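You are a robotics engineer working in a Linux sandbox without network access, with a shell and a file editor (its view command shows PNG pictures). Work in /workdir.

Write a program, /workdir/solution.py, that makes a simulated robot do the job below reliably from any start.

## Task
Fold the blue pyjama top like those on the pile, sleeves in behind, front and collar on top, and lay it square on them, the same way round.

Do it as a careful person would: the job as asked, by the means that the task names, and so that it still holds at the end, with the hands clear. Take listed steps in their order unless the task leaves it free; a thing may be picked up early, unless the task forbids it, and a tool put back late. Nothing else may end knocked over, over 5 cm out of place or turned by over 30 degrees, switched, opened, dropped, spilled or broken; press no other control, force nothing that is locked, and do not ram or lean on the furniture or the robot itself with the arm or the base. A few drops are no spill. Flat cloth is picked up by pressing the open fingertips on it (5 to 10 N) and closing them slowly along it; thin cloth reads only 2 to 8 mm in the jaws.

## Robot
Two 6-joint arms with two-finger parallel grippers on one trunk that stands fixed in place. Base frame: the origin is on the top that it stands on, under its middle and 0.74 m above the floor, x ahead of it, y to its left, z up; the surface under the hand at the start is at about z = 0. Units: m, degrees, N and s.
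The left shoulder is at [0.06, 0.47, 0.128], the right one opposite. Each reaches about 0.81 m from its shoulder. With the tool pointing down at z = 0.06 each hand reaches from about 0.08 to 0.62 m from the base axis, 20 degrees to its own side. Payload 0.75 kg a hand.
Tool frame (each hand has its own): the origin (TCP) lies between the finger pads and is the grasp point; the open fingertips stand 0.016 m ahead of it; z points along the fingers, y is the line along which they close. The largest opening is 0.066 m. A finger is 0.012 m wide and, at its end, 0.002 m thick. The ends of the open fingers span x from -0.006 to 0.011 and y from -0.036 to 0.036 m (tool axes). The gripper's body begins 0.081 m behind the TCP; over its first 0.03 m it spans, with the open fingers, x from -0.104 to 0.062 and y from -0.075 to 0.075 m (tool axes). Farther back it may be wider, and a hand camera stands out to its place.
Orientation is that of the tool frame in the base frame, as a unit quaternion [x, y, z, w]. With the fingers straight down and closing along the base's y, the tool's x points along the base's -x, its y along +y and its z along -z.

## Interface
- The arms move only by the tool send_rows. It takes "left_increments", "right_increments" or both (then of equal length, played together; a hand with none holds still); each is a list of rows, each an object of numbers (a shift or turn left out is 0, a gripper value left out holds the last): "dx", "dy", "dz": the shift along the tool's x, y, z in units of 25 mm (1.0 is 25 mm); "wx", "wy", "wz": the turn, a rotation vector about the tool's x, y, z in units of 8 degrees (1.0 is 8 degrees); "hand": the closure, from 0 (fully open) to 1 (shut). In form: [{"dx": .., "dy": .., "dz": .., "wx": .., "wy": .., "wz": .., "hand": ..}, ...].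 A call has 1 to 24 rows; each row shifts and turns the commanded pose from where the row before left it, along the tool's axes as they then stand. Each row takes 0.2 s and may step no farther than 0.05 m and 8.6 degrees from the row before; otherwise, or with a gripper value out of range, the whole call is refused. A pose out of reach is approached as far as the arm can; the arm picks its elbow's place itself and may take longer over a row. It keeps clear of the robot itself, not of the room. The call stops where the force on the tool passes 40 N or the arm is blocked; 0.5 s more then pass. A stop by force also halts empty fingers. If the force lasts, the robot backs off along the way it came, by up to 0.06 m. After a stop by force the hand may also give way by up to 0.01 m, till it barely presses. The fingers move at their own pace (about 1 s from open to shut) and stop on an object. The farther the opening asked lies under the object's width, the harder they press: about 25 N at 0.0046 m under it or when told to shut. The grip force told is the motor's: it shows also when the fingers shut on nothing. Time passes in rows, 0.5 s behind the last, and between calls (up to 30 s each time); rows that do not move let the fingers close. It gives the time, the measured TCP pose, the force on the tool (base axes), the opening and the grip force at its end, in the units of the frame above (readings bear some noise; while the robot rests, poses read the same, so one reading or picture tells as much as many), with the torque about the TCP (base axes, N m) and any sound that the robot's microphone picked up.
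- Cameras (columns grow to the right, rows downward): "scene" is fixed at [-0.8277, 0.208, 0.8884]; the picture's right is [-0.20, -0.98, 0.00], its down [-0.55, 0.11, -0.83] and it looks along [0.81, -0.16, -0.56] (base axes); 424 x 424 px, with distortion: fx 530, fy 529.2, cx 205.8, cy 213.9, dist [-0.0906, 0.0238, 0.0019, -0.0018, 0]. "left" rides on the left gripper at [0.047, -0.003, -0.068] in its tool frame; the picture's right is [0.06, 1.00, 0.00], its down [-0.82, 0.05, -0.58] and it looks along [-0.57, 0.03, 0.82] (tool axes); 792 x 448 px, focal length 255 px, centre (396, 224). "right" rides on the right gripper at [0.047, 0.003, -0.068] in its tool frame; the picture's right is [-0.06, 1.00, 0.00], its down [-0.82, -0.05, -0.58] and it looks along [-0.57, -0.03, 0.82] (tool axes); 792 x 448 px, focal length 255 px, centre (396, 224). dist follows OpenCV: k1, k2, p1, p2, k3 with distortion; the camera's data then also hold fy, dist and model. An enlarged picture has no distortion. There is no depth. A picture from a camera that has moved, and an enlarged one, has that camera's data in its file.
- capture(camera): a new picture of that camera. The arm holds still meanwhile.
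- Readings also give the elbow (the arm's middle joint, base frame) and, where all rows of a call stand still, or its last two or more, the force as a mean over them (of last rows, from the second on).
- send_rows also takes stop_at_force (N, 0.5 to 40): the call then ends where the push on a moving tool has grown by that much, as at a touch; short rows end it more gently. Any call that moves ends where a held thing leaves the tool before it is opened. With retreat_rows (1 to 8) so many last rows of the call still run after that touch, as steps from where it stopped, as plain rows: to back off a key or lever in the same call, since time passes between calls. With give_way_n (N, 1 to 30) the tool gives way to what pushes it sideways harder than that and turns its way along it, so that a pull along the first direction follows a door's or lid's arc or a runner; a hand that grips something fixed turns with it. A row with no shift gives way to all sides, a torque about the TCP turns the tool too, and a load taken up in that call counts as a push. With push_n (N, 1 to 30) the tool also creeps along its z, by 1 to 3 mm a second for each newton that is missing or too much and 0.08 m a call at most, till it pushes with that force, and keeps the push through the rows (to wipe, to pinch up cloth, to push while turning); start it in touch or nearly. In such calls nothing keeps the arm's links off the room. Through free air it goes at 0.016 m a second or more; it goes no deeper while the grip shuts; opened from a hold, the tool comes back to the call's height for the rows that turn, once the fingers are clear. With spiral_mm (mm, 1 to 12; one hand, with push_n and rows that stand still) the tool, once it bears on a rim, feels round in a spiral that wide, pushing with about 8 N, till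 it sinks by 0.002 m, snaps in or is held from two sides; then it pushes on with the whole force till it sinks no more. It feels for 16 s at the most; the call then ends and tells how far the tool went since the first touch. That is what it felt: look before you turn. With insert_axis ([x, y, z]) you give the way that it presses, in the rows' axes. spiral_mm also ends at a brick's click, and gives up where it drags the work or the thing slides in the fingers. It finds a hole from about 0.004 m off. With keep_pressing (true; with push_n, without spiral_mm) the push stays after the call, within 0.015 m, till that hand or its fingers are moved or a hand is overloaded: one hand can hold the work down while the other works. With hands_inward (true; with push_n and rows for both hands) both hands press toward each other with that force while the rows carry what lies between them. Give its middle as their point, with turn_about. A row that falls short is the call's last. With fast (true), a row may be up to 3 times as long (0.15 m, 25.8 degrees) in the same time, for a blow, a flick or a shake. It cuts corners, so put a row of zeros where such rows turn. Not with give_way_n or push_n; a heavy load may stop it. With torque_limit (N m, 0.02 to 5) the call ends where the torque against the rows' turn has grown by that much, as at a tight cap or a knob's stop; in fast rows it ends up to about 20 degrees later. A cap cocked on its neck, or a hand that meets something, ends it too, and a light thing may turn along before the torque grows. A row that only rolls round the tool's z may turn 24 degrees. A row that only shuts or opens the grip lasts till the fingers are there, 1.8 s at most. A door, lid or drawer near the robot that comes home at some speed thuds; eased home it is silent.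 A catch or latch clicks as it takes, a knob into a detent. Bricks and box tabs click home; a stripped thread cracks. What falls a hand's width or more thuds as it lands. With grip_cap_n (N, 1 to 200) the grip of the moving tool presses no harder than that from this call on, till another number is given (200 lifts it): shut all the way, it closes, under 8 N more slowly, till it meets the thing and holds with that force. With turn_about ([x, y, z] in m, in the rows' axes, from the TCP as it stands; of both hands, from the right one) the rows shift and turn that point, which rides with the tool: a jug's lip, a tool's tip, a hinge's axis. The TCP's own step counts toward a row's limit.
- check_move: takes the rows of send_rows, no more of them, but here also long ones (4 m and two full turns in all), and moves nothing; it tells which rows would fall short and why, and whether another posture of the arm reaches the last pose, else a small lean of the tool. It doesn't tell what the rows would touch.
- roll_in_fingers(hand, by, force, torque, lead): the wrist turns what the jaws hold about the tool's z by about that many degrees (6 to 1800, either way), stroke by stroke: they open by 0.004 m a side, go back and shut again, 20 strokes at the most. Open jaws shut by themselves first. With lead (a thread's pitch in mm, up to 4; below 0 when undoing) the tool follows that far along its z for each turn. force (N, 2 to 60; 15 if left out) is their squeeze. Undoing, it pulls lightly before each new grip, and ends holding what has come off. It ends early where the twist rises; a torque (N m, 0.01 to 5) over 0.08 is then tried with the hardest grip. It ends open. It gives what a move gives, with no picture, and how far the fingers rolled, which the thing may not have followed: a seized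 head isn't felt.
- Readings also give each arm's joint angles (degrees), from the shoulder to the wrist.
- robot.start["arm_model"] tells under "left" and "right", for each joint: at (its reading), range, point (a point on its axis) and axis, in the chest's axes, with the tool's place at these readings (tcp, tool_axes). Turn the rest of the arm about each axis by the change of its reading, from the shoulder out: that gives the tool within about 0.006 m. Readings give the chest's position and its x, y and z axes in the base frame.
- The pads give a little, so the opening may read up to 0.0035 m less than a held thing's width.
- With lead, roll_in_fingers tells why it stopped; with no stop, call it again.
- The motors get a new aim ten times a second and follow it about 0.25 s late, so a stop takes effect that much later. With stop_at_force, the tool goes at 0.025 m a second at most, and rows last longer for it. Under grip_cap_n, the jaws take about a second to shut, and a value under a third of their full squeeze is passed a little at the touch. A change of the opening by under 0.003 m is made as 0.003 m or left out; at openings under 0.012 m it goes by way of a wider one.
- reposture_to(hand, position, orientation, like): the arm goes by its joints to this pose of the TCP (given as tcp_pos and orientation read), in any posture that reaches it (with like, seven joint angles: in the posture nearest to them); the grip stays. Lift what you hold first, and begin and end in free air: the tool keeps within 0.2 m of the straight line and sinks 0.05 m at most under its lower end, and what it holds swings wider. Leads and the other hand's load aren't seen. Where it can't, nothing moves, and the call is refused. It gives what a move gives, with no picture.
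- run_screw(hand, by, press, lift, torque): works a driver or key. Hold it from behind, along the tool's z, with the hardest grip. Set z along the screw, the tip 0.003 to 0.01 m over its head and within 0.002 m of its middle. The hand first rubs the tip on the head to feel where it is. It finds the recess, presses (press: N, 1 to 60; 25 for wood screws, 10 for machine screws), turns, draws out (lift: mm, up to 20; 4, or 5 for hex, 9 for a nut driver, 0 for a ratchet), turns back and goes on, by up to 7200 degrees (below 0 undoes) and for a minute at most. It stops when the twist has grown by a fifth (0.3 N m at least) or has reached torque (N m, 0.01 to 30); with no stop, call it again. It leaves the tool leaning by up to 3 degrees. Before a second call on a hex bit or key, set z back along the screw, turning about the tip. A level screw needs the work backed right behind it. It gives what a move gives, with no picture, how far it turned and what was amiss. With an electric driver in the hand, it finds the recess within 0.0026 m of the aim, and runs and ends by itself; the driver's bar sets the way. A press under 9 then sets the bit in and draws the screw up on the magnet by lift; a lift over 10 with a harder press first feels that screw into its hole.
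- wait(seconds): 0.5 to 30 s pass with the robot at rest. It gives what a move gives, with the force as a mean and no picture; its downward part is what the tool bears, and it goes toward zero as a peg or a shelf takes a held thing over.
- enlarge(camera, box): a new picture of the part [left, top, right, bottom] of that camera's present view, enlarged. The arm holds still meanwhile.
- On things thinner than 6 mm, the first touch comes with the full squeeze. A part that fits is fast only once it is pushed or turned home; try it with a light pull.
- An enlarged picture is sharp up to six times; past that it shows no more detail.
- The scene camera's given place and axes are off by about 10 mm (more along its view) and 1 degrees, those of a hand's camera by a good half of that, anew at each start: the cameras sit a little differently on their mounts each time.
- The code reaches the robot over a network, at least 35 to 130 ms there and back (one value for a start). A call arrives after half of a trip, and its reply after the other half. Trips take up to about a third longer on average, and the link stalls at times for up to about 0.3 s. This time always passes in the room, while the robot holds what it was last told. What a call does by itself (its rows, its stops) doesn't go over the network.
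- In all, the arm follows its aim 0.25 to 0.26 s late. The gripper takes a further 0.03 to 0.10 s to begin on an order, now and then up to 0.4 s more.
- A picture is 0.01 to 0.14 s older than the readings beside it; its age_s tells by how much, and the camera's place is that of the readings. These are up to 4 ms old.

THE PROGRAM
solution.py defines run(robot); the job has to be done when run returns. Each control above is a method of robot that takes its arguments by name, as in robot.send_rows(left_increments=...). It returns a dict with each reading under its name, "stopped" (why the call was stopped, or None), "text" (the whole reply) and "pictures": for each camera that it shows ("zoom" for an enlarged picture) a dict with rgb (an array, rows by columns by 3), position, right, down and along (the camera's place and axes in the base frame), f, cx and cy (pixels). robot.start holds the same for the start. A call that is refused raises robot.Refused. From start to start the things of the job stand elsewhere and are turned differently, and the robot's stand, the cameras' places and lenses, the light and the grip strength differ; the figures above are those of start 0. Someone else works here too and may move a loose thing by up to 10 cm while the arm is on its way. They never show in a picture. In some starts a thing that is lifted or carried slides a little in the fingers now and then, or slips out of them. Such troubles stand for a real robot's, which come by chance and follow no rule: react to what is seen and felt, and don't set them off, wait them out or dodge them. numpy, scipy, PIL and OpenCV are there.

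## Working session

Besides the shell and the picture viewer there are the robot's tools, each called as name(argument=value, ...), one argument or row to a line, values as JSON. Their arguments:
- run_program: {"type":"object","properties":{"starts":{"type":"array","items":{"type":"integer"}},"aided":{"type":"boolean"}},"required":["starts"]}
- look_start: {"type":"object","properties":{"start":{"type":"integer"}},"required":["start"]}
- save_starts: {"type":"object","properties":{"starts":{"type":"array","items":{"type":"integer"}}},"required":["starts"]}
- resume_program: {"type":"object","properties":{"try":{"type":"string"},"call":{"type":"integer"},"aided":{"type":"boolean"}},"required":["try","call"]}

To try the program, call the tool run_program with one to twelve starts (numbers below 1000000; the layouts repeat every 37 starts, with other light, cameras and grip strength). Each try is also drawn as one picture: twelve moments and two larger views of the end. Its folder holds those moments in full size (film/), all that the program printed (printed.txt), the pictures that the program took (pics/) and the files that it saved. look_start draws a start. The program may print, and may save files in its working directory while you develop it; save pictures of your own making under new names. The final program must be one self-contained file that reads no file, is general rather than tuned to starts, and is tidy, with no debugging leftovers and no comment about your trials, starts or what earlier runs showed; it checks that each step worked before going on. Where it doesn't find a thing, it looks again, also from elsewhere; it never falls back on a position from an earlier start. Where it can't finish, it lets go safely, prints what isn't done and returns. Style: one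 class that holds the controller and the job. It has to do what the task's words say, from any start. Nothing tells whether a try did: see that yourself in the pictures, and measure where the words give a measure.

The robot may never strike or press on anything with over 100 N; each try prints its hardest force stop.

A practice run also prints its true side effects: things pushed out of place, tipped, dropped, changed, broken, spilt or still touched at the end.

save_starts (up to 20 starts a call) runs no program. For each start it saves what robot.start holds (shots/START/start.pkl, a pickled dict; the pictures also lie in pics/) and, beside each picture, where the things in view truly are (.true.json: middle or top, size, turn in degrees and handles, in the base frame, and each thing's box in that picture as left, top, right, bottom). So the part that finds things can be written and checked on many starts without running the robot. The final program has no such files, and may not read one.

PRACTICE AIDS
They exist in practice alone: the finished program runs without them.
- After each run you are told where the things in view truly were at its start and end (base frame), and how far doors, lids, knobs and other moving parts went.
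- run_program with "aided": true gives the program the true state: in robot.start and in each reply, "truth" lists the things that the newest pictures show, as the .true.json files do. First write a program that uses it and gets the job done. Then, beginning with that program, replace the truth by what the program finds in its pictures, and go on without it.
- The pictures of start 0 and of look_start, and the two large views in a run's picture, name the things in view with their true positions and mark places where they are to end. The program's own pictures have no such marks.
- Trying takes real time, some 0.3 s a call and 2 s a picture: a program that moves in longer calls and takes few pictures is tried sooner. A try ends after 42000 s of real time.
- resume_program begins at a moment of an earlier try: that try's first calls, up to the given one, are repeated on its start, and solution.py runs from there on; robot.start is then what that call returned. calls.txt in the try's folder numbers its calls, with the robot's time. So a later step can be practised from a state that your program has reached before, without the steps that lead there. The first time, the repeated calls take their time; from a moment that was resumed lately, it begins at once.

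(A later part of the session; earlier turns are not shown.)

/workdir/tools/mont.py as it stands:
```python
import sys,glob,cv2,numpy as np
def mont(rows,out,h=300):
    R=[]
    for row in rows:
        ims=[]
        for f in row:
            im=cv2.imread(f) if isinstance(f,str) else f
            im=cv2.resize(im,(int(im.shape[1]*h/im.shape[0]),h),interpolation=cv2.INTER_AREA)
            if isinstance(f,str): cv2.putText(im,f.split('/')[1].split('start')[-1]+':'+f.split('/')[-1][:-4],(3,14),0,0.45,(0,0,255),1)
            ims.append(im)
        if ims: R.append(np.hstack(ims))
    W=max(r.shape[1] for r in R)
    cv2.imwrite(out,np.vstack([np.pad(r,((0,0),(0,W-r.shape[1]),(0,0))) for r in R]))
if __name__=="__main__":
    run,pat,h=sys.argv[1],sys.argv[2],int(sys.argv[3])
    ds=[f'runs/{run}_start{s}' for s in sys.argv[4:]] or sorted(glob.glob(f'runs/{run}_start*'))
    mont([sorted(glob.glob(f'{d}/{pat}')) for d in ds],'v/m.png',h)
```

```bash
cd /workdir && cat src/c1_push.py src/c2_spread.py src/c3_fold.py
```

```text
    # -------------------------------------------------------- sliding the pile

    def viewpoint(self, hand, radius):
        """Poses from which a hand looks steeply down on the pile, with the other one out of its way."""
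        place = at(self.pile, PILE_TOP)
        q = self.poses_that_show(hand, place, radius)
        if not len(q):
            return {hand: self.home(hand)}
        p, axes = forward(hand, q)
        slant = np.linalg.norm((p + axes @ self.seat[hand][0] - place)[:, :2], axis=1) / p[:, 2]
        best = np.argmin(slant + np.abs(q - inverse(hand, *self.aim(hand))).max(1) / 400)
        return {hand: (p[best], axes[best]), OTHER[hand]: self.aside(OTHER[hand])}

    def locate_pile(self, hand):
        """See where the pile now stands by its outline, from more than one side if need be."""
        for viewer, radius in ((hand, 0.14), (hand, 0.18), (OTHER[hand], 0.16)):
            self.settle_at(self.viewpoint(viewer, radius))
            rgb, shown = self.from_above(self.look(viewer), 0.045 if self.cloth.any() else 0.07)
            inside = pink_mask(np.moveaxis(rgb, -1, 0)) | green_mask(rgb) | (blue_mask(rgb) & ~self.cloth.any())
            found = fit_square(solid(inside & shown), shown & ~grown(self.cloth, 5), self.pile)
            if found is not None:
                self.pile = found
                return
        raise GiveUp("the pile is not in sight")

    def push_styles(self, tips):
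        """For fingertip poses (x, y, heading), a bit for each of the PUSH_STYLES in which a hand can stand there."""
        corner, size, shape = np.array([-0.12, -0.7, 0.0]), np.array([0.02, 0.02, 15.0]), (33, 71, 24)
        if self.push_table is None:
            grid = np.moveaxis(np.indices(shape), 0, -1) * size + corner
            self.push_table = np.zeros(shape, np.uint8)
            for bit, (hand, style) in enumerate(PUSH_STYLES):
                fit = [reaches(hand, *pushing_pose(grid, style, z), 0.018) for z in (PUSH_LEVEL, 0.11)]
                self.push_table[fit[0] & fit[1]] |= 1 << bit
            self.push_table[[0, -1]] = self.push_table[:, [0, -1]] = 0
        x, y, turn = np.moveaxis(np.rint((tips - corner) / size).astype(int), -1, 0)
        return self.push_table[x.clip(0, shape[0] - 1), y.clip(0, shape[1] - 1), turn % shape[2]]

    def pile_room(self):
        """A function that tells how much room piles have from everything else and from the table's edge."""
        taken = self.cloth | (np.linalg.norm(MAP, axis=2) < POST_FOOT[0]) | (np.abs(MAP[..., 0] - 0.24) > 0.31)
        for hand in SIDES:
            taken |= np.linalg.norm(MAP - SHOULDER[hand][:2], axis=2) < ARM_BASE[0] - 0.01
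        distance = CELL * (ndimage.distance_transform_edt(~taken) - ndimage.distance_transform_edt(taken))
        rim = np.array([(a, b) for a in np.linspace(-1, 1, 5) for b in np.linspace(-1, 1, 5) if 1 in (abs(a), abs(b))])

        def room(piles):
            points = piles[..., None, :2] + HALF * rim @ rot(2, -piles[..., 2])[..., :2, :2]
            return np.minimum(on_map(distance, points).min(-1), self.edge - 0.07 - piles[..., 0])
        return room

    def plan_push(self, goal):
        """The first of the fewest pushes that take the pile to the goal: its side, curve, length and styles."""
        room = self.pile_room()
        margin = min(0.022, room(self.pile) - 0.003, room(goal) - 0.003)
        off_cloth = ~grown(self.cloth, 22)
        side, curve, length = np.meshgrid(np.arange(4), PUSH_CURVES, np.arange(0, 0.25, 0.015), indexing="ij")
        piles, firsts, seen, best = self.pile[None], None, set(), (pose_miss(self.pile, goal) - 0.01, None)
        for depth in range(7):
            ends, tips = pushed(piles[:, None, None, None], side, curve, length)
            tips[..., 0, :2] -= 0.035 * direction(tips[..., 0, 2])
            styles = self.push_styles(tips) * on_map(off_cloth, tips) * (room(ends) > margin)
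            styles = np.bitwise_and.accumulate(styles, axis=-1) * (length > 0)
            found = np.nonzero(styles)
            ends = ends[found]
            if not len(ends):
                break
            if firsts is None:
                firsts = np.c_[side[found[1:]], curve[found[1:]], length[found[1:]], styles[found]]
            else:
                firsts = firsts[found[0]]
            miss = pose_miss(ends, goal) + 0.004 * depth
            if miss.min() < best[0]:
                best = (miss.min(), firsts[miss.argmin()])
            if best[0] < 0.016 + 0.004 * depth:
                break
            order = np.argsort(miss)
            cells = np.rint(at(ends[order], wrap(ends[order, 2] - goal[2])) / [0.02, 0.02, 8]) @ [1e6, 1e3, 1]
            fresh = [index for index in np.sort(np.unique(cells, return_index=True)[1]) if cells[index] not in seen]
            seen.update(cells[fresh[:600]])
            piles, firsts = ends[order[fresh[:600]]], firsts[order[fresh[:600]]]
        return best[1]

    def push(self, side, curve, length, styles):
        """Slide the pile along an arc with the tips of the open fingers. Gives the hand that did it."""
        ends, tips = pushed(self.pile, side, curve, np.linspace(0, length, 2 + int(length / 0.02)))
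        before, after = (at(tip[:2] - back * direction(tip[2]), tip[2])
                         for tip, back in ((tips[0], 0.035), (tips[-1], 0.02)))
        way = np.vstack([before, before, tips, after, after])
        levels = np.r_[0.11, np.full(len(way) - 2, PUSH_LEVEL), 0.11]
        offers = []
        for bit, (hand, style) in enumerate(PUSH_STYLES):
            if int(styles) >> bit & 1:
                p, axes = pushing_pose(way, style, levels)
                reach = np.linalg.norm(p - SHOULDER[hand], axis=1).max()
                offers.append((10 * (~reaches(hand, p, axes, 0.008)).sum() + reach + 0.08 * (bit // 2), hand, p, axes))
        _, hand, p, axes = min(offers, key=lambda offer: offer[0])
        poses = [{hand: self.nearest(hand, *pose)} for pose in zip(p, axes)]
        self.travel({**poses[0], OTHER[hand]: self.aside(OTHER[hand])}, 0.0)
        self.move(poses[1], step=0.03)
        self.move(*poses[2:-1], step=0.02)
        self.move(poses[-1])
        self.pile = ends[-1]
        return hand

    def slide_pile(self, goal, near_enough):
        """Push the pile to a pose, looking at it after every push. Tells whether it got there."""
        for _ in range(12):
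            plan = self.plan_push(goal) if pose_miss(self.pile, goal) > near_enough else None
            if plan is None:
                break
            self.locate_pile(self.push(*plan))
        return pose_miss(self.pile, goal) < 1.6 * near_enough

    def stand(self):
        """Where the pile stands while the top is folded: in both hands' reach, its collar toward the middle."""
        return np.array([min(0.26, self.edge - 0.12), 0.205 * self.side, 90.0 + 90.0 * self.side])

    def stage_pile(self):
        """Slide the pile to its stand, unless it is there or the top is in the way. Tells whether it moved."""
        if pose_miss(self.pile, self.stand()) < 0.035 or self.pile_room()(self.stand()) < -0.01:
            return False
        if self.pile_room()(self.stand()) < 0.03 and self.cloth.sum() * CELL ** 2 < 0.05:
            return False
        self.slide_pile(self.stand(), 0.022)
        if len(self.sights) < 2:
            self.calibrate()
        return True

    # ------------------------------------------------------- spreading the top

    def find_top(self):
        """Look for the blue top all over the table, then at it from right above."""
        for y in (-0.1, 0.1, -0.25):
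            if self.cloth.sum() * CELL ** 2 < 0.008:
                self.survey(np.array([0.3, y * self.side]))
        if self.cloth.sum() * CELL ** 2 < 0.008:
            raise GiveUp("the blue top is not in sight")
        self.survey(MAP[self.cloth].mean(0).clip([0.2, -0.2], [0.3, 0.2]))

    def take_cuffs(self):
        """Pinch the cloth at its two farthest ends, keeping off the pile and the table's edge."""
        from_pile = np.abs((MAP - self.pile[:2]) @ rot(2, self.pile[2])[:2, :2]).max(-1) - HALF
        free = self.cloth & (from_pile > 0.015) & (MAP[..., 0] < self.edge - 0.015)
        if free.sum() * CELL ** 2 < 0.004:
            raise GiveUp("the blue top cannot be picked up where it lies")
        spots = dict(zip(SIDES, farthest_spots(free)))
        inward = {hand: unit(spots[OTHER[hand]] - spots[hand]) for hand in SIDES}
        poses = self.pair({hand: self.fingertip_offers(hand, at(spots[hand], 0.0), heading(inward[hand]), 20, 40)
                           for hand in SIDES})
        return self.pinch(poses, (0.066, 0.066), {hand: 0.018 * inward[hand] for hand in SIDES}, 3.5)

    def clothesline(self, x, y, z, half, lean=15):
        return {hand: self.facing(hand, [x, y + SIGN[hand] * half, z], lean) for hand in SIDES}

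    def stretch(self, y):
        """Lift the cloth and draw it out between the hands, unless it pulls at them. Tells if both still hold it."""
        self.move(self.lifted(SIDES, 0.06), self.clothesline(0.3, y, 0.25, 0.15, 30), step=0.045)
        for half in (0.21, 0.25, 0.285, 0.315, HALF_SPAN):
            if not self.holding():
                return False
            self.move(self.clothesline(0.32, y, min(0.42, half + 0.12), half, 40), step=0.045)
            if sum(SIGN[hand] * (self.aim(hand)[0] - self.pose(hand)[0])[1] for hand in SIDES) > 0.024:
                return False
        return self.holding()

    def spread(self, toward):
        """Hang the top by its cuffs and lay it down doubled over, its collar toward +x or -x."""
        y, hem = -0.115 * self.side, min(0.16, self.edge - 0.27) if toward < 0 else min(0.48, self.edge - 0.02)
        way = [self.clothesline(max(hem - toward * on, 0.125), y, z, HALF_SPAN) for on, z in SPREAD_WAY]
        way.append(self.clothesline(hem - toward * 0.22, y - 0.035 * self.side, 0.09, 0.235))
        if self.take_cuffs() and self.stretch(y) and self.move(way[0]):
            self.move(*way[1:], step=0.035)
        self.let_go()

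    def see_top(self, toward):
        mosaic = self.survey(np.array([0.3, -0.115 * self.side]))
        return measure_top(self.cloth, mosaic, np.array([toward, 0.0]))

    def align(self, top):
        """Draw the yoke over the body by both sides of its collar, till that lies at the hem."""
        along, shift = top["axes"][:, 0], top["length"] - top["star"] - COLLAR
        yaw, tilt, roll = (a.ravel() for a in np.meshgrid([-10, 0, 10], np.arange(-40, 41, 5.0), [0, 180]))
        offers, nudges = {}, {}
        for out in (top["axes"][:, 1], -top["axes"][:, 1]):
            hand = SIDES[int(out[1] < 0)]
            spot = top["origin"] + (top["star"] + NECK_PINCH[0]) * along + NECK_PINCH[1] * out
            p, axes = touching(spot, tool(heading(-out) + yaw, tilt, roll))
            offers[hand] = (p, axes, tilt ** 2 + yaw ** 2 + 0.05 * inverse(hand, p, axes)[:, 5] ** 2)
            nudges[hand] = 0.004 * out - 0.006 * along
        if self.pinch(self.pair(offers), NECK_OPENINGS, nudges, NECK_FORCE):
            poses = {hand: self.aim(hand) for hand in SIDES}
            self.move(*[{hand: self.nearest(hand, at(p[:2] + on * along + [0, 0.003 * SIGN[hand]], z), axes)
                         for hand, (p, axes) in poses.items()} for on, z in ((0, 0.07), (shift, 0.066), (shift, 0.024))],
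                      step=0.025)
        self.release(0.03)

    def lay_out(self):
        """Spread the top and even it up, looking at it after every step. Gives its measures."""
        for toward in -self.side * np.array([1, 1, -1, 1]):
            self.find_top()
            self.spread(toward)
            top = self.see_top(toward)
            if self.stage_pile():
                top = self.see_top(toward)
            for _ in range(3):
                if top and top["length"] - top["star"] - COLLAR > 0.018:
                    self.align(top)
                    top = self.see_top(toward)
            if top:
                return top
        raise GiveUp("the blue top does not come to lie flat")

    def let_go(self):
        """Open the hands and lift them clear; what they hold up in the air is first lowered beside the pile."""
        if any(self.gap(hand) < 0.02 and self.aim(hand)[0][2] > 0.15 for hand in SIDES):
            half = max(abs(self.aim("left")[0][1] - self.aim("right")[0][1]) / 2, 0.1)
            self.move(self.clothesline(0.27, -0.12 * self.side, self.aim("left")[0][2].clip(0.3, 0.45), min(half, 0.2)),
                      self.clothesline(0.27, -0.14 * self.side, 0.12, min(half, 0.2)))
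        self.release(0.066)

    # --------------------------------------------------- folding onto the pile

    def spot_pile(self):
        """See exactly where the pile stands, by its print."""
        for hand in sorted(SIDES, key=lambda hand: -SIGN[hand] * self.side):
            self.settle_at(self.viewpoint(hand, 0.12))
            sight = self.sight_pile(hand)[1]
            if sight:
                seen = [on_plane(sight, pixel, STARS[star, 2])[:2] for pixel, star in zip(sight["pixels"], sight["stars"])]
                yaw, shift = fit_rigid(STARS[sight["stars"], :2], np.array(seen))
                self.pile = np.r_[shift, yaw]
                return
        self.locate_pile(hand)

    def fold_onto_pile(self, top):
        """Pinch the top along one side fold, hang it over the pile and lay it down in pleats. Tells if it held."""
        toward, sign = top["axes"][:, 0], np.sign(top["axes"][1, 1] * self.side)
        inner, outer = SIDES[self.side > 0], SIDES[self.side < 0]
        ends = {inner: min(top["star"] + SIDE_PINCH[0], top["length"] - 0.02), outer: FOLD_MARGIN}
        span, off_middle = ends[inner] - ends[outer], (ends[inner] + ends[outer] - top["length"]) / 2
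        start, facing = heading(toward), {inner: 180, outer: 0}
        lying, goal = top["origin"] + top["length"] / 2 * toward, start + wrap(self.pile[2] + 90 - start)
        yaw, lean = (a.ravel() for a in np.meshgrid(np.arange(-30, 31, 5.0), np.arange(-45, 46, 2.5)))
        last = grips = self.pair({hand: (*touching(top["origin"] + top["axes"] @ [ends[hand], sign * SIDE_PINCH[1]],
                                                   tool(start + facing[hand] + yaw, lean)),
                                         0.3 * (lean - SIDE_LEAN) ** 2 + 4 * yaw ** 2) for hand in SIDES})
        leans = {hand: np.degrees(np.arcsin(grips[hand][1][:2, 2] @ direction(start + facing[hand]))) for hand in SIDES}
        stages = [[(lying + moved * (self.pile[:2] - lying), start + turned * (goal - start), across, 0, z, 0, 0)
                   for moved, turned, across, z in RISE]]
        stages += [[(self.pile[:2], goal, across, on, PILE_TOP + z, tilt, skew) for across, on, z, tilt, skew in stage]
                   for stage in [HANG] + PLEATS]
        for stage in stages:
            for index, (middle, angle, across, on, z, tilt, skew) in enumerate(stage):
                ahead, out = direction(angle), sign * direction(angle + 90)
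                centre = at(middle + (on + off_middle) * ahead + across * out, z)
                half = at(np.sqrt(span ** 2 - tilt ** 2 - skew ** 2) * ahead - skew * out, -tilt) / 2
                flare = FLARE * (z > 0.2)
                last = stage[index] = self.carrying({inner: (centre + half, angle + 180, leans[inner], 1.0),
                                                     outer: (centre - half, angle, leans[outer] - flare, 4.0)}, last)
        nudges = {hand: 0.004 * way * toward - 0.004 * sign * top["axes"][:, 1] for hand, way in ((inner, 0), (outer, 1))}
        if not (self.pinch(grips, LINE_OPENINGS, nudges, least=ALL_LAYERS) and self.move(*stages[0], step=0.04)
                and self.holding()):
            self.let_go()
            return False
        self.move(*stages[1], step=0.02)
        self.lay(stages[2:])
        self.hold_still(SIDES, [0.6, 0.6])
        swept = {hand: (self.aim(hand)[0] + at(SWEEP * out, 0.0), self.aim(hand)[1]) for hand in SIDES}
        self.move(*[{hand: self.nearest(hand, p - back * axes[:, 2], axes) for hand, (p, axes) in swept.items()}
                    for back in (0.0, 0.04)], step=0.02)
        self.move(self.lifted(SIDES, 0.08))
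        return True

    def lay(self, pleats):
        self.state = self.robot.wait(seconds=1.0)
        self.move(*sum(pleats, []), step=0.022)

    def outline(self):
        """The cells that the blue top covers on the pile, in the pile's axes."""
        hand = SIDES[self.side < 0]
        self.settle_at({hand: self.overhead(hand, at(self.pile, 0.07), 0.42), OTHER[hand]: self.aside(OTHER[hand])})
        rgb, shown = self.from_above(self.look(hand), 0.062)
        return (MAP[largest_blob(solid(blue_mask(rgb) & shown))] - self.pile[:2]) @ rot(2, self.pile[2])[:2, :2]

    def tuck(self, side, place, reach, edge):
        """Push what peeks out at a place on one side of the folded top back in under its edge."""
        axes = rot(2, self.pile[2] + 90 * side)[:2, :2]
        way = [at(self.pile[:2] + axes @ [out, place], z) for out, z in (
            (reach + 0.02, 0.13), (reach + 0.02, 0.04), (min(reach, HALF + 0.005), 0.047), (edge - TUCK_DEPTH, 0.055),
            (edge + 0.025, 0.06), (edge + 0.025, 0.13))]
        hand = SIDES[self.side < 0]
        lean = self.cheapest(hand, *self.fingertip_offers(hand, way[1], heading(-axes[:, 0]), TUCK_LEAN, 20))[1]
        poses = [{hand: self.nearest(hand, *touching(point[:2], lean, point[2]))} for point in way]
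        self.travel(poses[0], closure_for(0.016))
        self.move(poses[1], step=0.03)
        self.move(*poses[2:-1], step=0.015)
        self.move(poses[-1], grip=0.0)

    def neaten(self):
        """Tuck in whatever peeks out of the folded top. Tells whether it lies square on the pile."""
        for attempt in range(5):
            cells = self.outline()
            offers = []
            for side in range(4):
                places, reach, edge = side_profile(cells, side)
                inside = np.clip(edge, HALF - 0.008, HALF + 0.008)
                offers.append((reach.max() - inside, side, places[reach > reach.max() - 0.003].mean(), reach.max(), inside, edge))
            excess, *spot, _ = max(offers)
            if excess < 0.01 or excess > 0.08 or attempt == 4:
                break
            self.tuck(*spot)
        return excess < 0.015 and all(abs(offer[-1] - HALF) < 0.025 for offer in offers)

    # ----------------------------------------------------------------- the job

    def fold(self):
        """Fold the top onto the pile. Tells whether it lies there neatly."""
        self.calibrate()
        self.side = 1 if self.pile[1] > 0 else -1
        self.edge = far_edge(self.survey(np.array([0.3, -0.08 * self.side])))
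        self.locate_pile(SIDES[self.side < 0])
        self.stage_pile()
        for _ in range(3):
            top = self.lay_out()
            self.spot_pile()
            if self.fold_onto_pile(top):
                self.cloth[:] = False
                return self.neaten()
        raise GiveUp("the blue top keeps slipping from the fingers")

    def put_pile_back(self):
        """Slide the pile back to where it stood. Tells whether it is there."""
        return self.slide_pile(self.pile_home, 0.022)
```

```bash
cd /workdir && cat src/dev.py src/e16.py src/e17.py build.sh tools/pk.py
```

```text
import time, pickle, traceback
np.set_printoptions(precision=3, suppress=True, linewidth=220)
_print = print
LOG = None
def print(*a, **k):
    global LOG
    if __name__ == "sol":
        return _print(*a, **k)
    LOG = LOG or open("log.txt", "w")
    _print(*a, **k, file=LOG); LOG.flush()
KNOWN = ("t:", "left_", "right_", "chest", "left joints", "right joints")
class Spy:
    def __init__(s, robot):
        s.r = robot; s.start = robot.start; s.Refused = robot.Refused; s.n = 0; s.T = {}; s.t0 = time.time(); s.t = 0; s.note(robot.start)
    def note(s, out):
        for t in out.get("truth") or []: s.T[t["name"].replace("folded ", "").split()[0]] = t
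    def __getattr__(s, name):
        def call(**kw):
            out = getattr(s.r, name)(**kw); s.n += 1
            s.t = out.get("t", s.t); s.note(out)
            extra = [l for l in out["text"].split("\n") if not l.startswith(KNOWN) and l != "taken" and not l.startswith("stops so far")]
            if extra and name not in ("check_move", "enlarge"): print(f"   #{s.n} {name} {[k for k in kw if 'incr' not in k]}:", " | ".join(extra)[:400])
            return out
        return call
class DevFolder(Folder):
    tag = "top"
    def __init__(s, robot):
        s.resumed = robot.start["t"] > 1
        if not s.resumed:
            return super().__init__(Spy(robot))
        import glob
        s.robot, s.state, s.push_table = Spy(robot), robot.start, None
        f = sorted(glob.glob(f"/workdir/runs/*_start{s.number()}/k*_{robot.start['t']:.1f}.pkl"))[-1]; print("resumed", f)
        k = pickle.load(open(f, "rb")); s.__dict__.update(k); s.robot.n = k["n"]; s.robot.T = {**k.get("T", {}), **s.robot.T}; s.state = k.get("state") or s.state
        s.brightest = {h: v.astype("f4") / 100 for h, v in s.brightest.items()}; s.mosaic = s.mosaic.astype("f4") / 180
    def blue(s): return s.robot.T.get("blue")
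    def true_pile(s, name="pink"):
        t = s.robot.T.get(name); return np.r_[t["centre"][:2], t["yaw"]] if t else np.zeros(3)
    def show(s, tag):
        print(f"[{tag}] #{s.robot.n} t={s.robot.t} wall={time.time()-s.robot.t0:.0f}", *[f"| {h[0]} {s.pose(h)[0]} e{((s.pose(h)[0]-s.aim(h)[0])*1000).round()} F{s.state[h+'_force']} g{s.gap(h)*1000:.1f}" for h in SIDES])
    def tell(s):
        b = s.blue()
        if b: print("      truth", b["own_corners"], b["neck"], b["top_z"], b["corners"])
    def scene(s, tag, c=(0.3, 0, 0.1), rad=0.45):
        p = s.robot.start["pictures"]["scene"]
        v = np.array(c) - p["position"]; z = v @ p["along"]
        u, w = p["cx"] + p["f"] * (v @ p["right"]) / z, p["cy"] + p["f"] * (v @ p["down"]) / z; r = min(p["f"] * rad / z, 212)
        u, w = np.clip([u, w], r, 424 - r)
        im = s.robot.enlarge(camera="scene", box=[int(b) for b in (u - r, w - r, u + r, w + r)])["pictures"]["zoom"]["rgb"]
        s.save(tag, im); s.show(tag); s.tell()
    def number(s):
        import os
        return int(os.getcwd().split("start")[-1]) if "start" in os.getcwd() else s.fake_number
    def draw(s, tag, mosaic, marks=(), mask=None):
        im = np.ascontiguousarray(np.clip(mosaic * 220, 0, 255).astype(np.uint8))
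        cv2.imwrite(f"m{s.robot.n:03d}_{tag}.png", np.clip(mosaic * 180, 0, 255).astype(np.uint8)[..., ::-1])
        if mask is not None: cv2.drawContours(im, cv2.findContours(mask.astype("u1"), 0, 1)[0], -1, (255, 140, 0), 1)
        b = s.blue(); pt = lambda p: tuple(int(round(c)) for c in to_cell(np.array(p)))
        for k, p in enumerate(b["own_corners"] + [b["neck"]] if b else []): cv2.circle(im, pt(p), 2, (255, 0, 0) if k < 2 else (255, 255, 0), -1)
        for p in marks: cv2.circle(im, pt(p), 3, (0, 255, 0), 1)
        im[::50, ::50] = 0
        s.save(tag, im.transpose(1, 0, 2)[::-1, ::-1][30:390, 50:650])
    def survey(s, centre):
        m = super().survey(np.array(centre[:2], float)); s.draw(s.tag, m, mask=s.cloth); s.show(s.tag); s.tell(); s.mosaic = m; s.keep(); return m
    def calibrate(s):
        super().calibrate(); s.show("cal"); print("misses", s.fit_errors().round(2), "pile", s.pile, "true", s.true_pile(), "home", s.pile_home, [len(a) for a in s.sights])
    def find_top(s):
        s.tag = "heap"; super().find_top()
    def spread(s, toward):
        super().spread(toward); s.tag = "L"
    def align(s, top):
        super().align(top); s.tag = "A"
    def see_top(s, toward):
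        top = super().see_top(toward); print("TOP", {k: np.round(v, 3).tolist() for k, v in top.items()} if top else None); return top
    def spot_pile(s):
        super().spot_pile(); print("spot", s.pile, s.true_pile())
    def slide_pile(s, goal, near):
        r = super().slide_pile(goal, near); print("SLID", r, "goal", goal, "seen", s.pile, "true", s.true_pile()); return r
    def fold_onto_pile(s, top):
        r = super().fold_onto_pile(top); print("FOLD", r)
        if r: s.tag = "folded"; s.keep(); s.finish()
        return r
    def outline(s):
        c = super().outline(); s.show("outline"); s.keep()
        im = s.rectified(s.last_view, 0.062, s.pile)
        m = np.zeros((170, 170), "u1"); ij = np.rint(c / 0.002 * [1, -1] + 85).astype(int).clip(0, 169); m[ij[:, 1], ij[:, 0]] = 1
        cv2.drawContours(im, [2 * k for k in cv2.findContours(closed(m, 1).astype("u1"), 0, 1)[0]], -1, (255, 255, 0), 1); s.save("out", im)
        if len(c): print("   sides", [(round(1000 * r.max()), round(1000 * e)) for _, r, e in (side_profile(c, k) for k in range(4))])
        return c
    def look(s, hand, box=None):
        v = super().look(hand, box); s.robot.view = v; return v
    last_view = property(lambda s: s.robot.view)
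    def tuck(s, *a):
        print("TUCK", np.array(a)); super().tuck(*a); s.show("tucked")
    def push(s, *plan):
        h = super().push(*plan); print("push", np.array(plan), h, "expect", s.pile); return h
    def locate_pile(s, hand):
        super().locate_pile(hand); print(f"   t={s.robot.t} seen", s.pile, "pink", s.true_pile(), "green", s.true_pile("green"))
    def play(s, paths, grip=None, **options):
        P = {h: [np.array(a) for a in zip(s.aim(h), *paths.get(h, []))] for h in SIDES}
        sep = separation(P["left"], P["right"]).min(); cl = min(clearance(h, *P[h]).min() for h in paths)
        if not (sep > 0.008 and cl > 0.002): print(f"   !! #{s.robot.n + 1} separation {sep:.3f} clearance {cl:.3f}")
        return super().play(paths, grip, **options)
    def keep(s):
        k = {a: b for a, b in s.__dict__.items() if a not in ("robot", "push_table", "resumed") and not callable(b)}
        k.update(brightest={h: (s.brightest[h] * 100).clip(0, 255).astype("u1") for h in SIDES}, mosaic=(s.mosaic * 180).clip(0, 255).astype("u1"), n=s.robot.n, T=s.robot.T, state={a: b for a, b in s.state.items() if a != "pictures"})
        pickle.dump(k, open(f"k{s.robot.n:03d}_{s.robot.t:.1f}.pkl", "wb"))
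    def save(s, tag, im):
        cv2.imwrite(f"s{s.robot.n:03d}_{tag}.jpg", np.ascontiguousarray(im[..., ::-1]))
def run(robot):
    f = DevFolder(robot)
    try:
        experiment(f)
    except Exception:
        print(traceback.format_exc()); _print(traceback.format_exc()[-300:])
def _stretch(s, y):
    r = Folder.stretch(s, y); s.show(f"stretch {r}"); s.tell(); return r
def _pinch(s, *a, **k):
    r = Folder.pinch(s, *a, **k); s.show(f"pinch {r}"); return r
def _press(s, hands, closure, force):
    Folder.press(s, hands, closure, force); print(f"      press #{s.robot.n}", round((1 - closure[0]) * 66), {h: round(s.gap(h) * 1000, 1) for h in hands})
def _inpile(s, pts):
    p = s.true_pile(); return ((np.array(pts)[:, :2] - p[:2]) @ rot(2, p[2])[:2, :2] * 1000).round().astype(int).tolist()
def _both(s, tag):
    s.save(tag, np.hstack([s.look(h)["rgb"][:400, 146:646] for h in SIDES])); s.show(tag); b = s.blue()
    print("      in pile: hands", s.inpile([s.pose(h)[0] for h in SIDES]), "cuffs/shoulders/neck", s.inpile(b["own_corners"] + [b["neck"]]), "z", [round(1000 * c[2]) for c in b["own_corners"] + [b["neck"]]])
def _lay(s, pleats):
    s.state = s.robot.wait(seconds=1.0); s.scene("hang", at(s.pile, 0.3), 0.38); s.both("z0")
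    for k, part in enumerate(pleats):
        s.move(*part, step=0.022); s.both(f"z{k + 1}")
def _zoom(s, h, rad=0.15):
    v = s.look(h); px = project(v, at(s.pile[:2] + rad * 1.1 * direction(np.arange(0, 360, 30)), 0.06))[0]
    return s.look(h, s.box_around(px, 0))
def _finish(s, sides=True):
    h = SIDES[s.side < 0]
    s.settle_at({h: s.overhead(h, at(s.pile, 0.07), 0.42), OTHER[h]: s.aside(OTHER[h])}); v = s.zoom(h); ims = [s.rectified(v)]; views = [v]
    for h, k in ((h, -1), (OTHER[h], 1)) if sides else ():
        d = direction(s.pile[2] + 90) * k
        try: pose = s.nearest(h, at(s.pile[:2] + 0.25 * d, 0.085), tool(heading(-d), 10))
        except GiveUp: continue
        s.settle_at({h: s.nearest(h, pose[0] + 0.12 * UP, pose[1]), OTHER[h]: s.aside(OTHER[h])}); s.move({h: pose}); v = s.look(h)
        px = project(v, np.vstack([at(s.pile[:2] + 0.16 * direction(s.pile[2] + np.arange(45, 360, 90)), z) for z in (0.02, 0.1)]))[0]
        v = s.look(h, s.box_around(px, 0)); views.append(v); s.move(s.lifted([h], 0.12))
        g = np.stack(np.meshgrid(np.arange(-260, 260), -np.arange(-170, 170)), -1) * 0.00058; c = at(s.pile[:2], 0.055); fw = unit(c - v["origin"]); rt = unit(np.cross(fw, UP))
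        px = project(v, c + g[..., :1] * rt + g[..., 1:] * np.cross(rt, fw))[0].astype("f4")
        ims.append((cv2.remap(v["rgb"].astype("f4") / v["white"], px, None, cv2.INTER_LINEAR) * 220).clip(0, 255).astype("u1"))
    s.travel({h: s.aside(h) for h in SIDES}); s.save("end", np.hstack(ims)); pickle.dump((views, s.pile, s.true_pile(), s.blue()), open(f"v{s.robot.n:03d}.pkl", "wb"))
    b = s.blue()
    if b: print("RESULT corners", s.inpile(b["corners"]), "own", s.inpile(b["own_corners"] + [b["neck"]]), "centre", s.inpile([b["centre"]]), b["centre"][2], "top", b["top_z"], "open", b["lies_open"], "pile", s.true_pile(), s.true_pile("green"))
def _rectified(s, v, z=0.07, p=None):
    p = s.true_pile() if p is None else p; g = np.stack(np.meshgrid(np.arange(-170, 170), -np.arange(-170, 170)), -1) * 0.001
    px = project(v, at(g @ rot(2, p[2])[:2, :2].T + s.pile[:2], z))[0].astype("f4")
    im = np.ascontiguousarray((cv2.remap(cv2.GaussianBlur(v["rgb"].astype("f4"), (0, 0), 0.7) / v["white"], px, None, cv2.INTER_LINEAR) * 220).clip(0, 255).astype("u1"))
    cv2.rectangle(im, (68, 68), (272, 272), (255, 0, 0), 1); return im
def _carrying(s, holds, before):
    try: r = Folder.carrying(s, holds, before)
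    except GiveUp: print("!! carry", holds); raise
    def ang(h):
        z = rot(2, -holds[h][1]) @ r[h][1][:, 2]; return f"lean {np.degrees(np.arcsin(z[0])):3.0f}/{holds[h][2]:3.0f} cant {angle_of(-z[2], z[1]):3.0f}"
    print("      carry", *[f"{h[0]} {holds[h][0]} {ang(h)} q {inverse(h, *r[h]).round()}" for h in SIDES])
    return r
for _n in "stretch pinch press inpile both lay zoom finish rectified carrying".split(): setattr(DevFolder, _n, globals()["_" + _n])
def varied(tilt, on, skew):
    hang = [(a, o, z, tilt, 0.0) for a, o, z, t, k in HANG]
    return dict(HANG=hang, PLEATS=[[(0.01, 0.1, 0.515, tilt, 0.0), (0.09, 0.09, 0.415, tilt, 0.0)],
          [(-0.04, on[0], 0.29, tilt, skew / 3), (-0.132, on[1], 0.215, tilt, skew)],
          [(-0.1, 0.7 * on[1], 0.205, tilt, 0.8 * skew), (-0.022, 0.3 * on[1], 0.175, 0.6 * tilt, 0.4 * skew)], PLEATS[3]])
VARS = [dict(), varied(0.01, (0.03, 0.012), -0.025), varied(0.03, (0.06, 0.04), 0.0)]
STARTS = [233, 247, 225, 232, 238, 245, 226, 227, 255, 223, 231, 235]
PLAN = {n: VARS[k % 3] for k, n in enumerate(STARTS)}
def experiment(f):
    V = PLAN.get(f.number(), {}); globals().update(V); print(V); f.tag = "heap"
    try:
        print("NEAT", f.fold())
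    except GiveUp:
        print(traceback.format_exc()); f.let_go()
    print("BACK", f.put_pile_back()); f.finish()
VARS = [dict(FLARE=0), dict(FLARE=12), dict(FLARE=25)]
STARTS = [226, 223, 227, 231, 255, 263, 232, 225, 238, 262, 260, 264]
PLAN = {n: VARS[k % 3] for k, n in enumerate(STARTS)}
def pat(f):
    h = SIDES[f.side < 0]; axes = rot(2, f.pile[2])[:2, :2]
    for a, u in ((0.06, -0.075), (-0.04, -0.075), (0.075, 0.0)):
        p, R = f.cheapest(h, *f.fingertip_offers(h, at(f.pile[:2] + axes @ [a, u], 0.056), f.pile[2] + 90, 0, 10))
        f.travel({h: f.nearest(h, p + 0.07 * UP, R)}, 0.25); f.move({h: (p, R)}, step=0.03); f.show("pat"); f.move(f.lifted([h], 0.07))
def experiment(f):
    V = PLAN.get(f.number(), {}); globals().update(V); print(V); f.tag = "heap"; DevFolder.neaten = DevFolder.outline
    f.fold()
    if f.number() % 2: pat(f); f.finish()
#!/bin/bash
# build.sh EXPERIMENT : development build
cd /workdir; cat src/a_head.py src/b_ctrl.py src/c[0-9]_*.py src/dev.py src/$1.py > solution.py; cp solution.py tools/sol.py; python3 -m py_compile solution.py && date
"""pk.py RUN tags height out starts... : tag or tag#k (k-th) or tag* (all)."""
import sys,glob; sys.path.insert(0,'/workdir/tools')
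from mont import mont
import cv2
def pick(run,s,tags,crop=(90,510,30,330)):
    out=[]
    for t in tags:
        every=t.endswith('*'); t,_,k=t.rstrip('*').partition('#')
        fs=sorted(glob.glob(f'/workdir/runs/{run}_start{s}/s*_{t}.jpg'))
        for f in (fs if every else fs[int(k or 0):][:1]):
            im=cv2.imread(f)
            if im.shape[1]==600: im=im[crop[2]:crop[3], crop[0]:crop[1]].copy()
            k=im.shape[0]/360
            cv2.putText(im,f"{s} {f.split('/')[-1][1:-4]}",(3,int(18*k)),0,0.6*k,(0,0,255),1+int(k>1.5))
            out.append((f,im))
    return [im for f,im in sorted(out,key=lambda a:a[0])]
def sheet(ims,out,h,W=1900):
    rows=[[]]; w=0
    for im in ims:
        if im is None: rows.append([]); w=0; continue
        iw=im.shape[1]*h/im.shape[0]
        if w+iw>W: rows.append([]); w=0
        rows[-1].append(im); w+=iw
    mont(rows,f'/workdir/v/{out}.png',h)
if __name__=="__main__":
    run,tags,h,out=sys.argv[1],sys.argv[2].split(','),int(sys.argv[3]),sys.argv[4]
    sheet(sum([pick(run,s,tags)+([None] if len(tags)>2 else []) for s in sys.argv[5:]],[]),out,h)
```

```bash
cd /workdir && python3 tools/pk.py 024 'end#0' 230 a 226 231 232 262 223 255 && python3 tools/pk.py 024 'end#0' 230 b 225 260 227 263 238 264 && for s in 226 231 232 262 223 255 225 260 227 263 238 264; do echo "== $s"; grep -E "^(TOP|RESULT|   sides)" runs/024_start$s/log.txt | cut -c1-330; done
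```

```text
== 226
TOP {'origin': [0.386, -0.158], 'axes': [[-1.0, 0.0], [-0.0, -1.0]], 'length': 0.234, 'star': 0.064}
TOP {'origin': [0.352, -0.154], 'axes': [[-0.999, 0.05], [-0.05, -0.999]], 'length': 0.2, 'star': 0.091}
RESULT corners [[-93, -98], [98, -101], [113, 94], [-94, 112]] own [[-106, 70], [-11, -70], [90, 43], [-46, 42], [-35, 78]] centre [[-12, -20]] 0.065 top 0.093 open 0.26 pile [   0.256    0.2   -179.   ] [   0.271    0.207 -180.   ]
   sides [(116, 107), (116, 102), (118, 110), (122, 97)]
== 231
TOP {'origin': [0.412, -0.167], 'axes': [[-1.0, -0.0], [0.0, -1.0]], 'length': 0.228, 'star': 0.063}
TOP {'origin': [0.376, -0.17], 'axes': [[-1.0, -0.011], [0.011, -1.0]], 'length': 0.194, 'star': 0.09}
RESULT corners [[-63, -111], [95, -98], [94, 99], [-106, 108]] own [[-107, 103], [1, -91], [79, 55], [-56, 90], [-2, 92]] centre [[-7, -8]] 0.066 top 0.096 open 0.24 pile [  0.256   0.19  175.   ] [  0.268   0.185 172.   ]
   sides [(113, 109), (105, 91), (109, 96), (121, 105)]
RESULT corners [[-63, -110], [97, -98], [97, 96], [-103, 110]] own [[-107, 103], [1, -93], [79, 55], [-57, 88], [-2, 92]] centre [[-6, -9]] 0.064 top 0.093 open 0.24 pile [  0.256   0.19  175.   ] [  0.268   0.185 172.   ]
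== 232
TOP {'origin': [0.242, 0.158], 'axes': [[1.0, -0.031], [0.031, 1.0]], 'length': 0.234, 'star': 0.062}
TOP {'origin': [0.272, 0.162], 'axes': [[1.0, -0.022], [0.022, 1.0]], 'length': 0.2, 'star': 0.089}
RESULT corners [[-101, 110], [-66, -116], [107, -94], [111, 98]] own [[-57, 115], [-1, -70], [89, 58], [-62, 91], [4, 97]] centre [[0, -3]] 0.063 top 0.09 open 0.25 pile [ 0.27  -0.219 -2.   ] [ 0.261 -0.214 -6.   ]
   sides [(122, 115), (112, 98), (108, 86), (115, 98)]
== 262
TOP {'origin': [0.26, 0.169], 'axes': [[0.998, -0.067], [0.067, 0.998]], 'length': 0.234, 'star': 0.06}
TOP {'origin': [0.294, 0.174], 'axes': [[0.998, -0.07], [0.07, 0.998]], 'length': 0.2, 'star': 0.089}
RESULT corners [[-104, 84], [-67, -105], [98, -94], [110, 90]] own [[-47, 115], [16, -76], [88, 52], [-44, 79], [-3, 90]] centre [[2, -6]] 0.065 top 0.09 open 0.23 pile [ 0.264 -0.202  7.   ] [ 0.252 -0.211  2.   ]
   sides [(118, 113), (116, 98), (101, 85), (105, 93)]
== 223
TOP {'origin': [0.396, -0.164], 'axes': [[-1.0, 0.02], [-0.02, -1.0]], 'length': 0.236, 'star': 0.064}
TOP {'origin': [0.358, -0.166], 'axes': [[-1.0, 0.022], [-0.022, -1.0]], 'length': 0.2, 'star': 0.092}
RESULT corners [[-108, 92], [-94, -110], [105, -94], [115, 93]] own [[-100, -13], [56, -39], [67, 49], [-89, 50], [-12, 86]] centre [[-7, -19]] 0.067 top 0.095 open 0.25 pile [   0.251    0.204 -175.   ] [   0.262    0.207 -179.   ]
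   sides [(119, 107), (99, 96), (116, 113), (102, 89)]
RESULT corners [[-106, 92], [-94, -111], [111, -95], [116, 90]] own [[-99, -13], [58, -39], [68, 49], [-89, 49], [-6, 85]] centre [[-5, -22]] 0.064 top 0.093 open 0.25 pile [   0.252    0.204 -175.   ] [   0.262    0.207 -179.   ]
== 255
TOP {'origin': [0.384, -0.143], 'axes': [[-1.0, 0.022], [-0.022, -1.0]], 'length': 0.214, 'star': 0.056}
TOP {'origin': [0.36, -0.156], 'axes': [[-0.998, -0.06], [0.06, -0.998]], 'length': 0.202, 'star': 0.091}
RESULT corners [[-101, 103], [-81, -94], [104, -95], [99, 103]] own [[-52, 56], [16, -80], [79, 51], [-88, 54], [12, 91]] centre [[-1, -8]] 0.066 top 0.094 open 0.24 pile [   0.241    0.201 -175.   ] [   0.254    0.21  -178.   ]
   sides [(116, 114), (115, 98), (117, 101), (98, 89)]
RESULT corners [[-101, 101], [-79, -97], [107, -98], [99, 103]] own [[-52, 54], [15, -80], [79, 51], [-88, 52], [12, 90]] centre [[0, -9]] 0.064 top 0.091 open 0.24 pile [   0.241    0.201 -175.   ] [   0.254    0.21  -178.   ]
== 225
TOP {'origin': [0.242, 0.167], 'axes': [[0.999, -0.05], [0.05, 0.999]], 'length': 0.232, 'star': 0.061}
TOP {'origin': [0.274, 0.17], 'axes': [[0.999, -0.053], [0.053, 0.999]], 'length': 0.198, 'star': 0.083}
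RESULT corners [[-95, 99], [-73, -107], [104, -98], [113, 93]] own [[-50, 110], [9, -79], [81, 30], [-41, 38], [-16, 57]] centre [[1, -19]] 0.067 top 0.098 open 0.24 pile [ 0.264 -0.206  6.   ] [ 0.253 -0.216  2.   ]
   sides [(122, 112), (105, 96), (102, 88), (123, 109)]
RESULT corners [[-96, 100], [-74, -108], [108, -103], [112, 92]] own [[-50, 110], [7, -79], [79, 29], [-40, 36], [-14, 58]] centre [[2, -20]] 0.064 top 0.088 open 0.25 pile [ 0.264 -0.206  6.   ] [ 0.253 -0.216  2.   ]
== 260
TOP {'origin': [0.398, -0.165], 'axes': [[-0.999, 0.033], [-0.033, -0.999]], 'length': 0.236, 'star': 0.062}
TOP {'origin': [0.362, -0.167], 'axes': [[-0.999, 0.04], [-0.04, -0.999]], 'length': 0.2, 'star': 0.091}
RESULT corners [[-114, 89], [-83, -114], [95, -101], [104, 88]] own [[-92, 20], [-2, -91], [61, 38], [-72, 37], [-27, 62]] centre [[-14, -25]] 0.068 top 0.099 open 0.24 pile [  0.255   0.211 178.   ] [  0.263   0.205 174.   ]
   sides [(110, 98), (98, 97), (126, 117), (107, 95)]
== 227
TOP {'origin': [0.376, -0.165], 'axes': [[-0.998, 0.063], [-0.063, -0.998]], 'length': 0.236, 'star': 0.064}
TOP {'origin': [0.342, -0.165], 'axes': [[-0.997, 0.08], [-0.08, -0.997]], 'length': 0.204, 'star': 0.089}
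RESULT corners [[-117, 62], [-63, -136], [112, -107], [108, 91]] own [[-32, 36], [-17, -102], [82, 40], [-84, 60], [5, 83]] centre [[1, -30]] 0.06 top 0.091 open 0.26 pile [   0.24     0.186 -176.   ] [   0.252    0.193 -176.   ]
   sides [(118, 113), (96, 90), (113, 104), (150, 114)]
RESULT corners [[-116, 62], [-63, -137], [114, -107], [103, 94]] own [[-32, 36], [-17, -102], [82, 40], [-83, 60], [6, 83]] centre [[2, -31]] 0.059 top 0.089 open 0.26 pile [   0.24     0.186 -176.   ] [   0.252    0.193 -176.   ]
== 263
TOP {'origin': [0.386, -0.165], 'axes': [[-1.0, 0.0], [-0.0, -1.0]], 'length': 0.234, 'star': 0.061}
TOP {'origin': [0.346, -0.163], 'axes': [[-1.0, 0.025], [-0.025, -1.0]], 'length': 0.196, 'star': 0.09}
RESULT corners [[-114, 84], [-94, -99], [102, -93], [105, 92]] own [[-90, 67], [12, -75], [79, 53], [-82, 75], [4, 93]] centre [[-9, -13]] 0.065 top 0.092 open 0.25 pile [   0.262    0.221 -177.   ] [  0.275   0.224 180.   ]
   sides [(114, 109), (108, 96), (117, 115), (109, 91)]
RESULT corners [[-115, 83], [-96, -100], [103, -96], [105, 91]] own [[-90, 65], [14, -75], [78, 53], [-82, 74], [4, 93]] centre [[-8, -14]] 0.064 top 0.089 open 0.25 pile [   0.262    0.221 -177.   ] [  0.275   0.224 180.   ]
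== 238
TOP {'origin': [0.25, 0.154], 'axes': [[0.999, -0.036], [0.036, 0.999]], 'length': 0.232, 'star': 0.062}
TOP {'origin': [0.28, 0.158], 'axes': [[0.999, -0.05], [0.05, 0.999]], 'length': 0.2, 'star': 0.09}
RESULT corners [[-109, 80], [-67, -115], [111, -98], [107, 90]] own [[-9, 109], [9, -87], [80, 53], [-88, 65], [3, 85]] centre [[5, -14]] 0.065 top 0.089 open 0.24 pile [ 0.259 -0.212  3.   ] [ 0.25  -0.215 -2.   ]
   sides [(125, 115), (104, 92), (116, 94), (117, 99)]
== 264
TOP {'origin': [0.366, -0.157], 'axes': [[-0.998, 0.067], [-0.067, -0.998]], 'length': 0.234, 'star': 0.063}
TOP {'origin': [0.334, -0.158], 'axes': [[-0.995, 0.1], [-0.1, -0.995]], 'length': 0.204, 'star': 0.091}
RESULT corners [[-105, 97], [-93, -103], [106, -107], [107, 88]] own [[-35, 56], [-14, -36], [92, 25], [-81, 65], [-1, 86]] centre [[0, -23]] 0.064 top 0.089 open 0.26 pile [   0.24     0.184 -174.   ] [   0.253    0.191 -173.   ]
   sides [(122, 115), (96, 92), (117, 108), (124, 109)]
```

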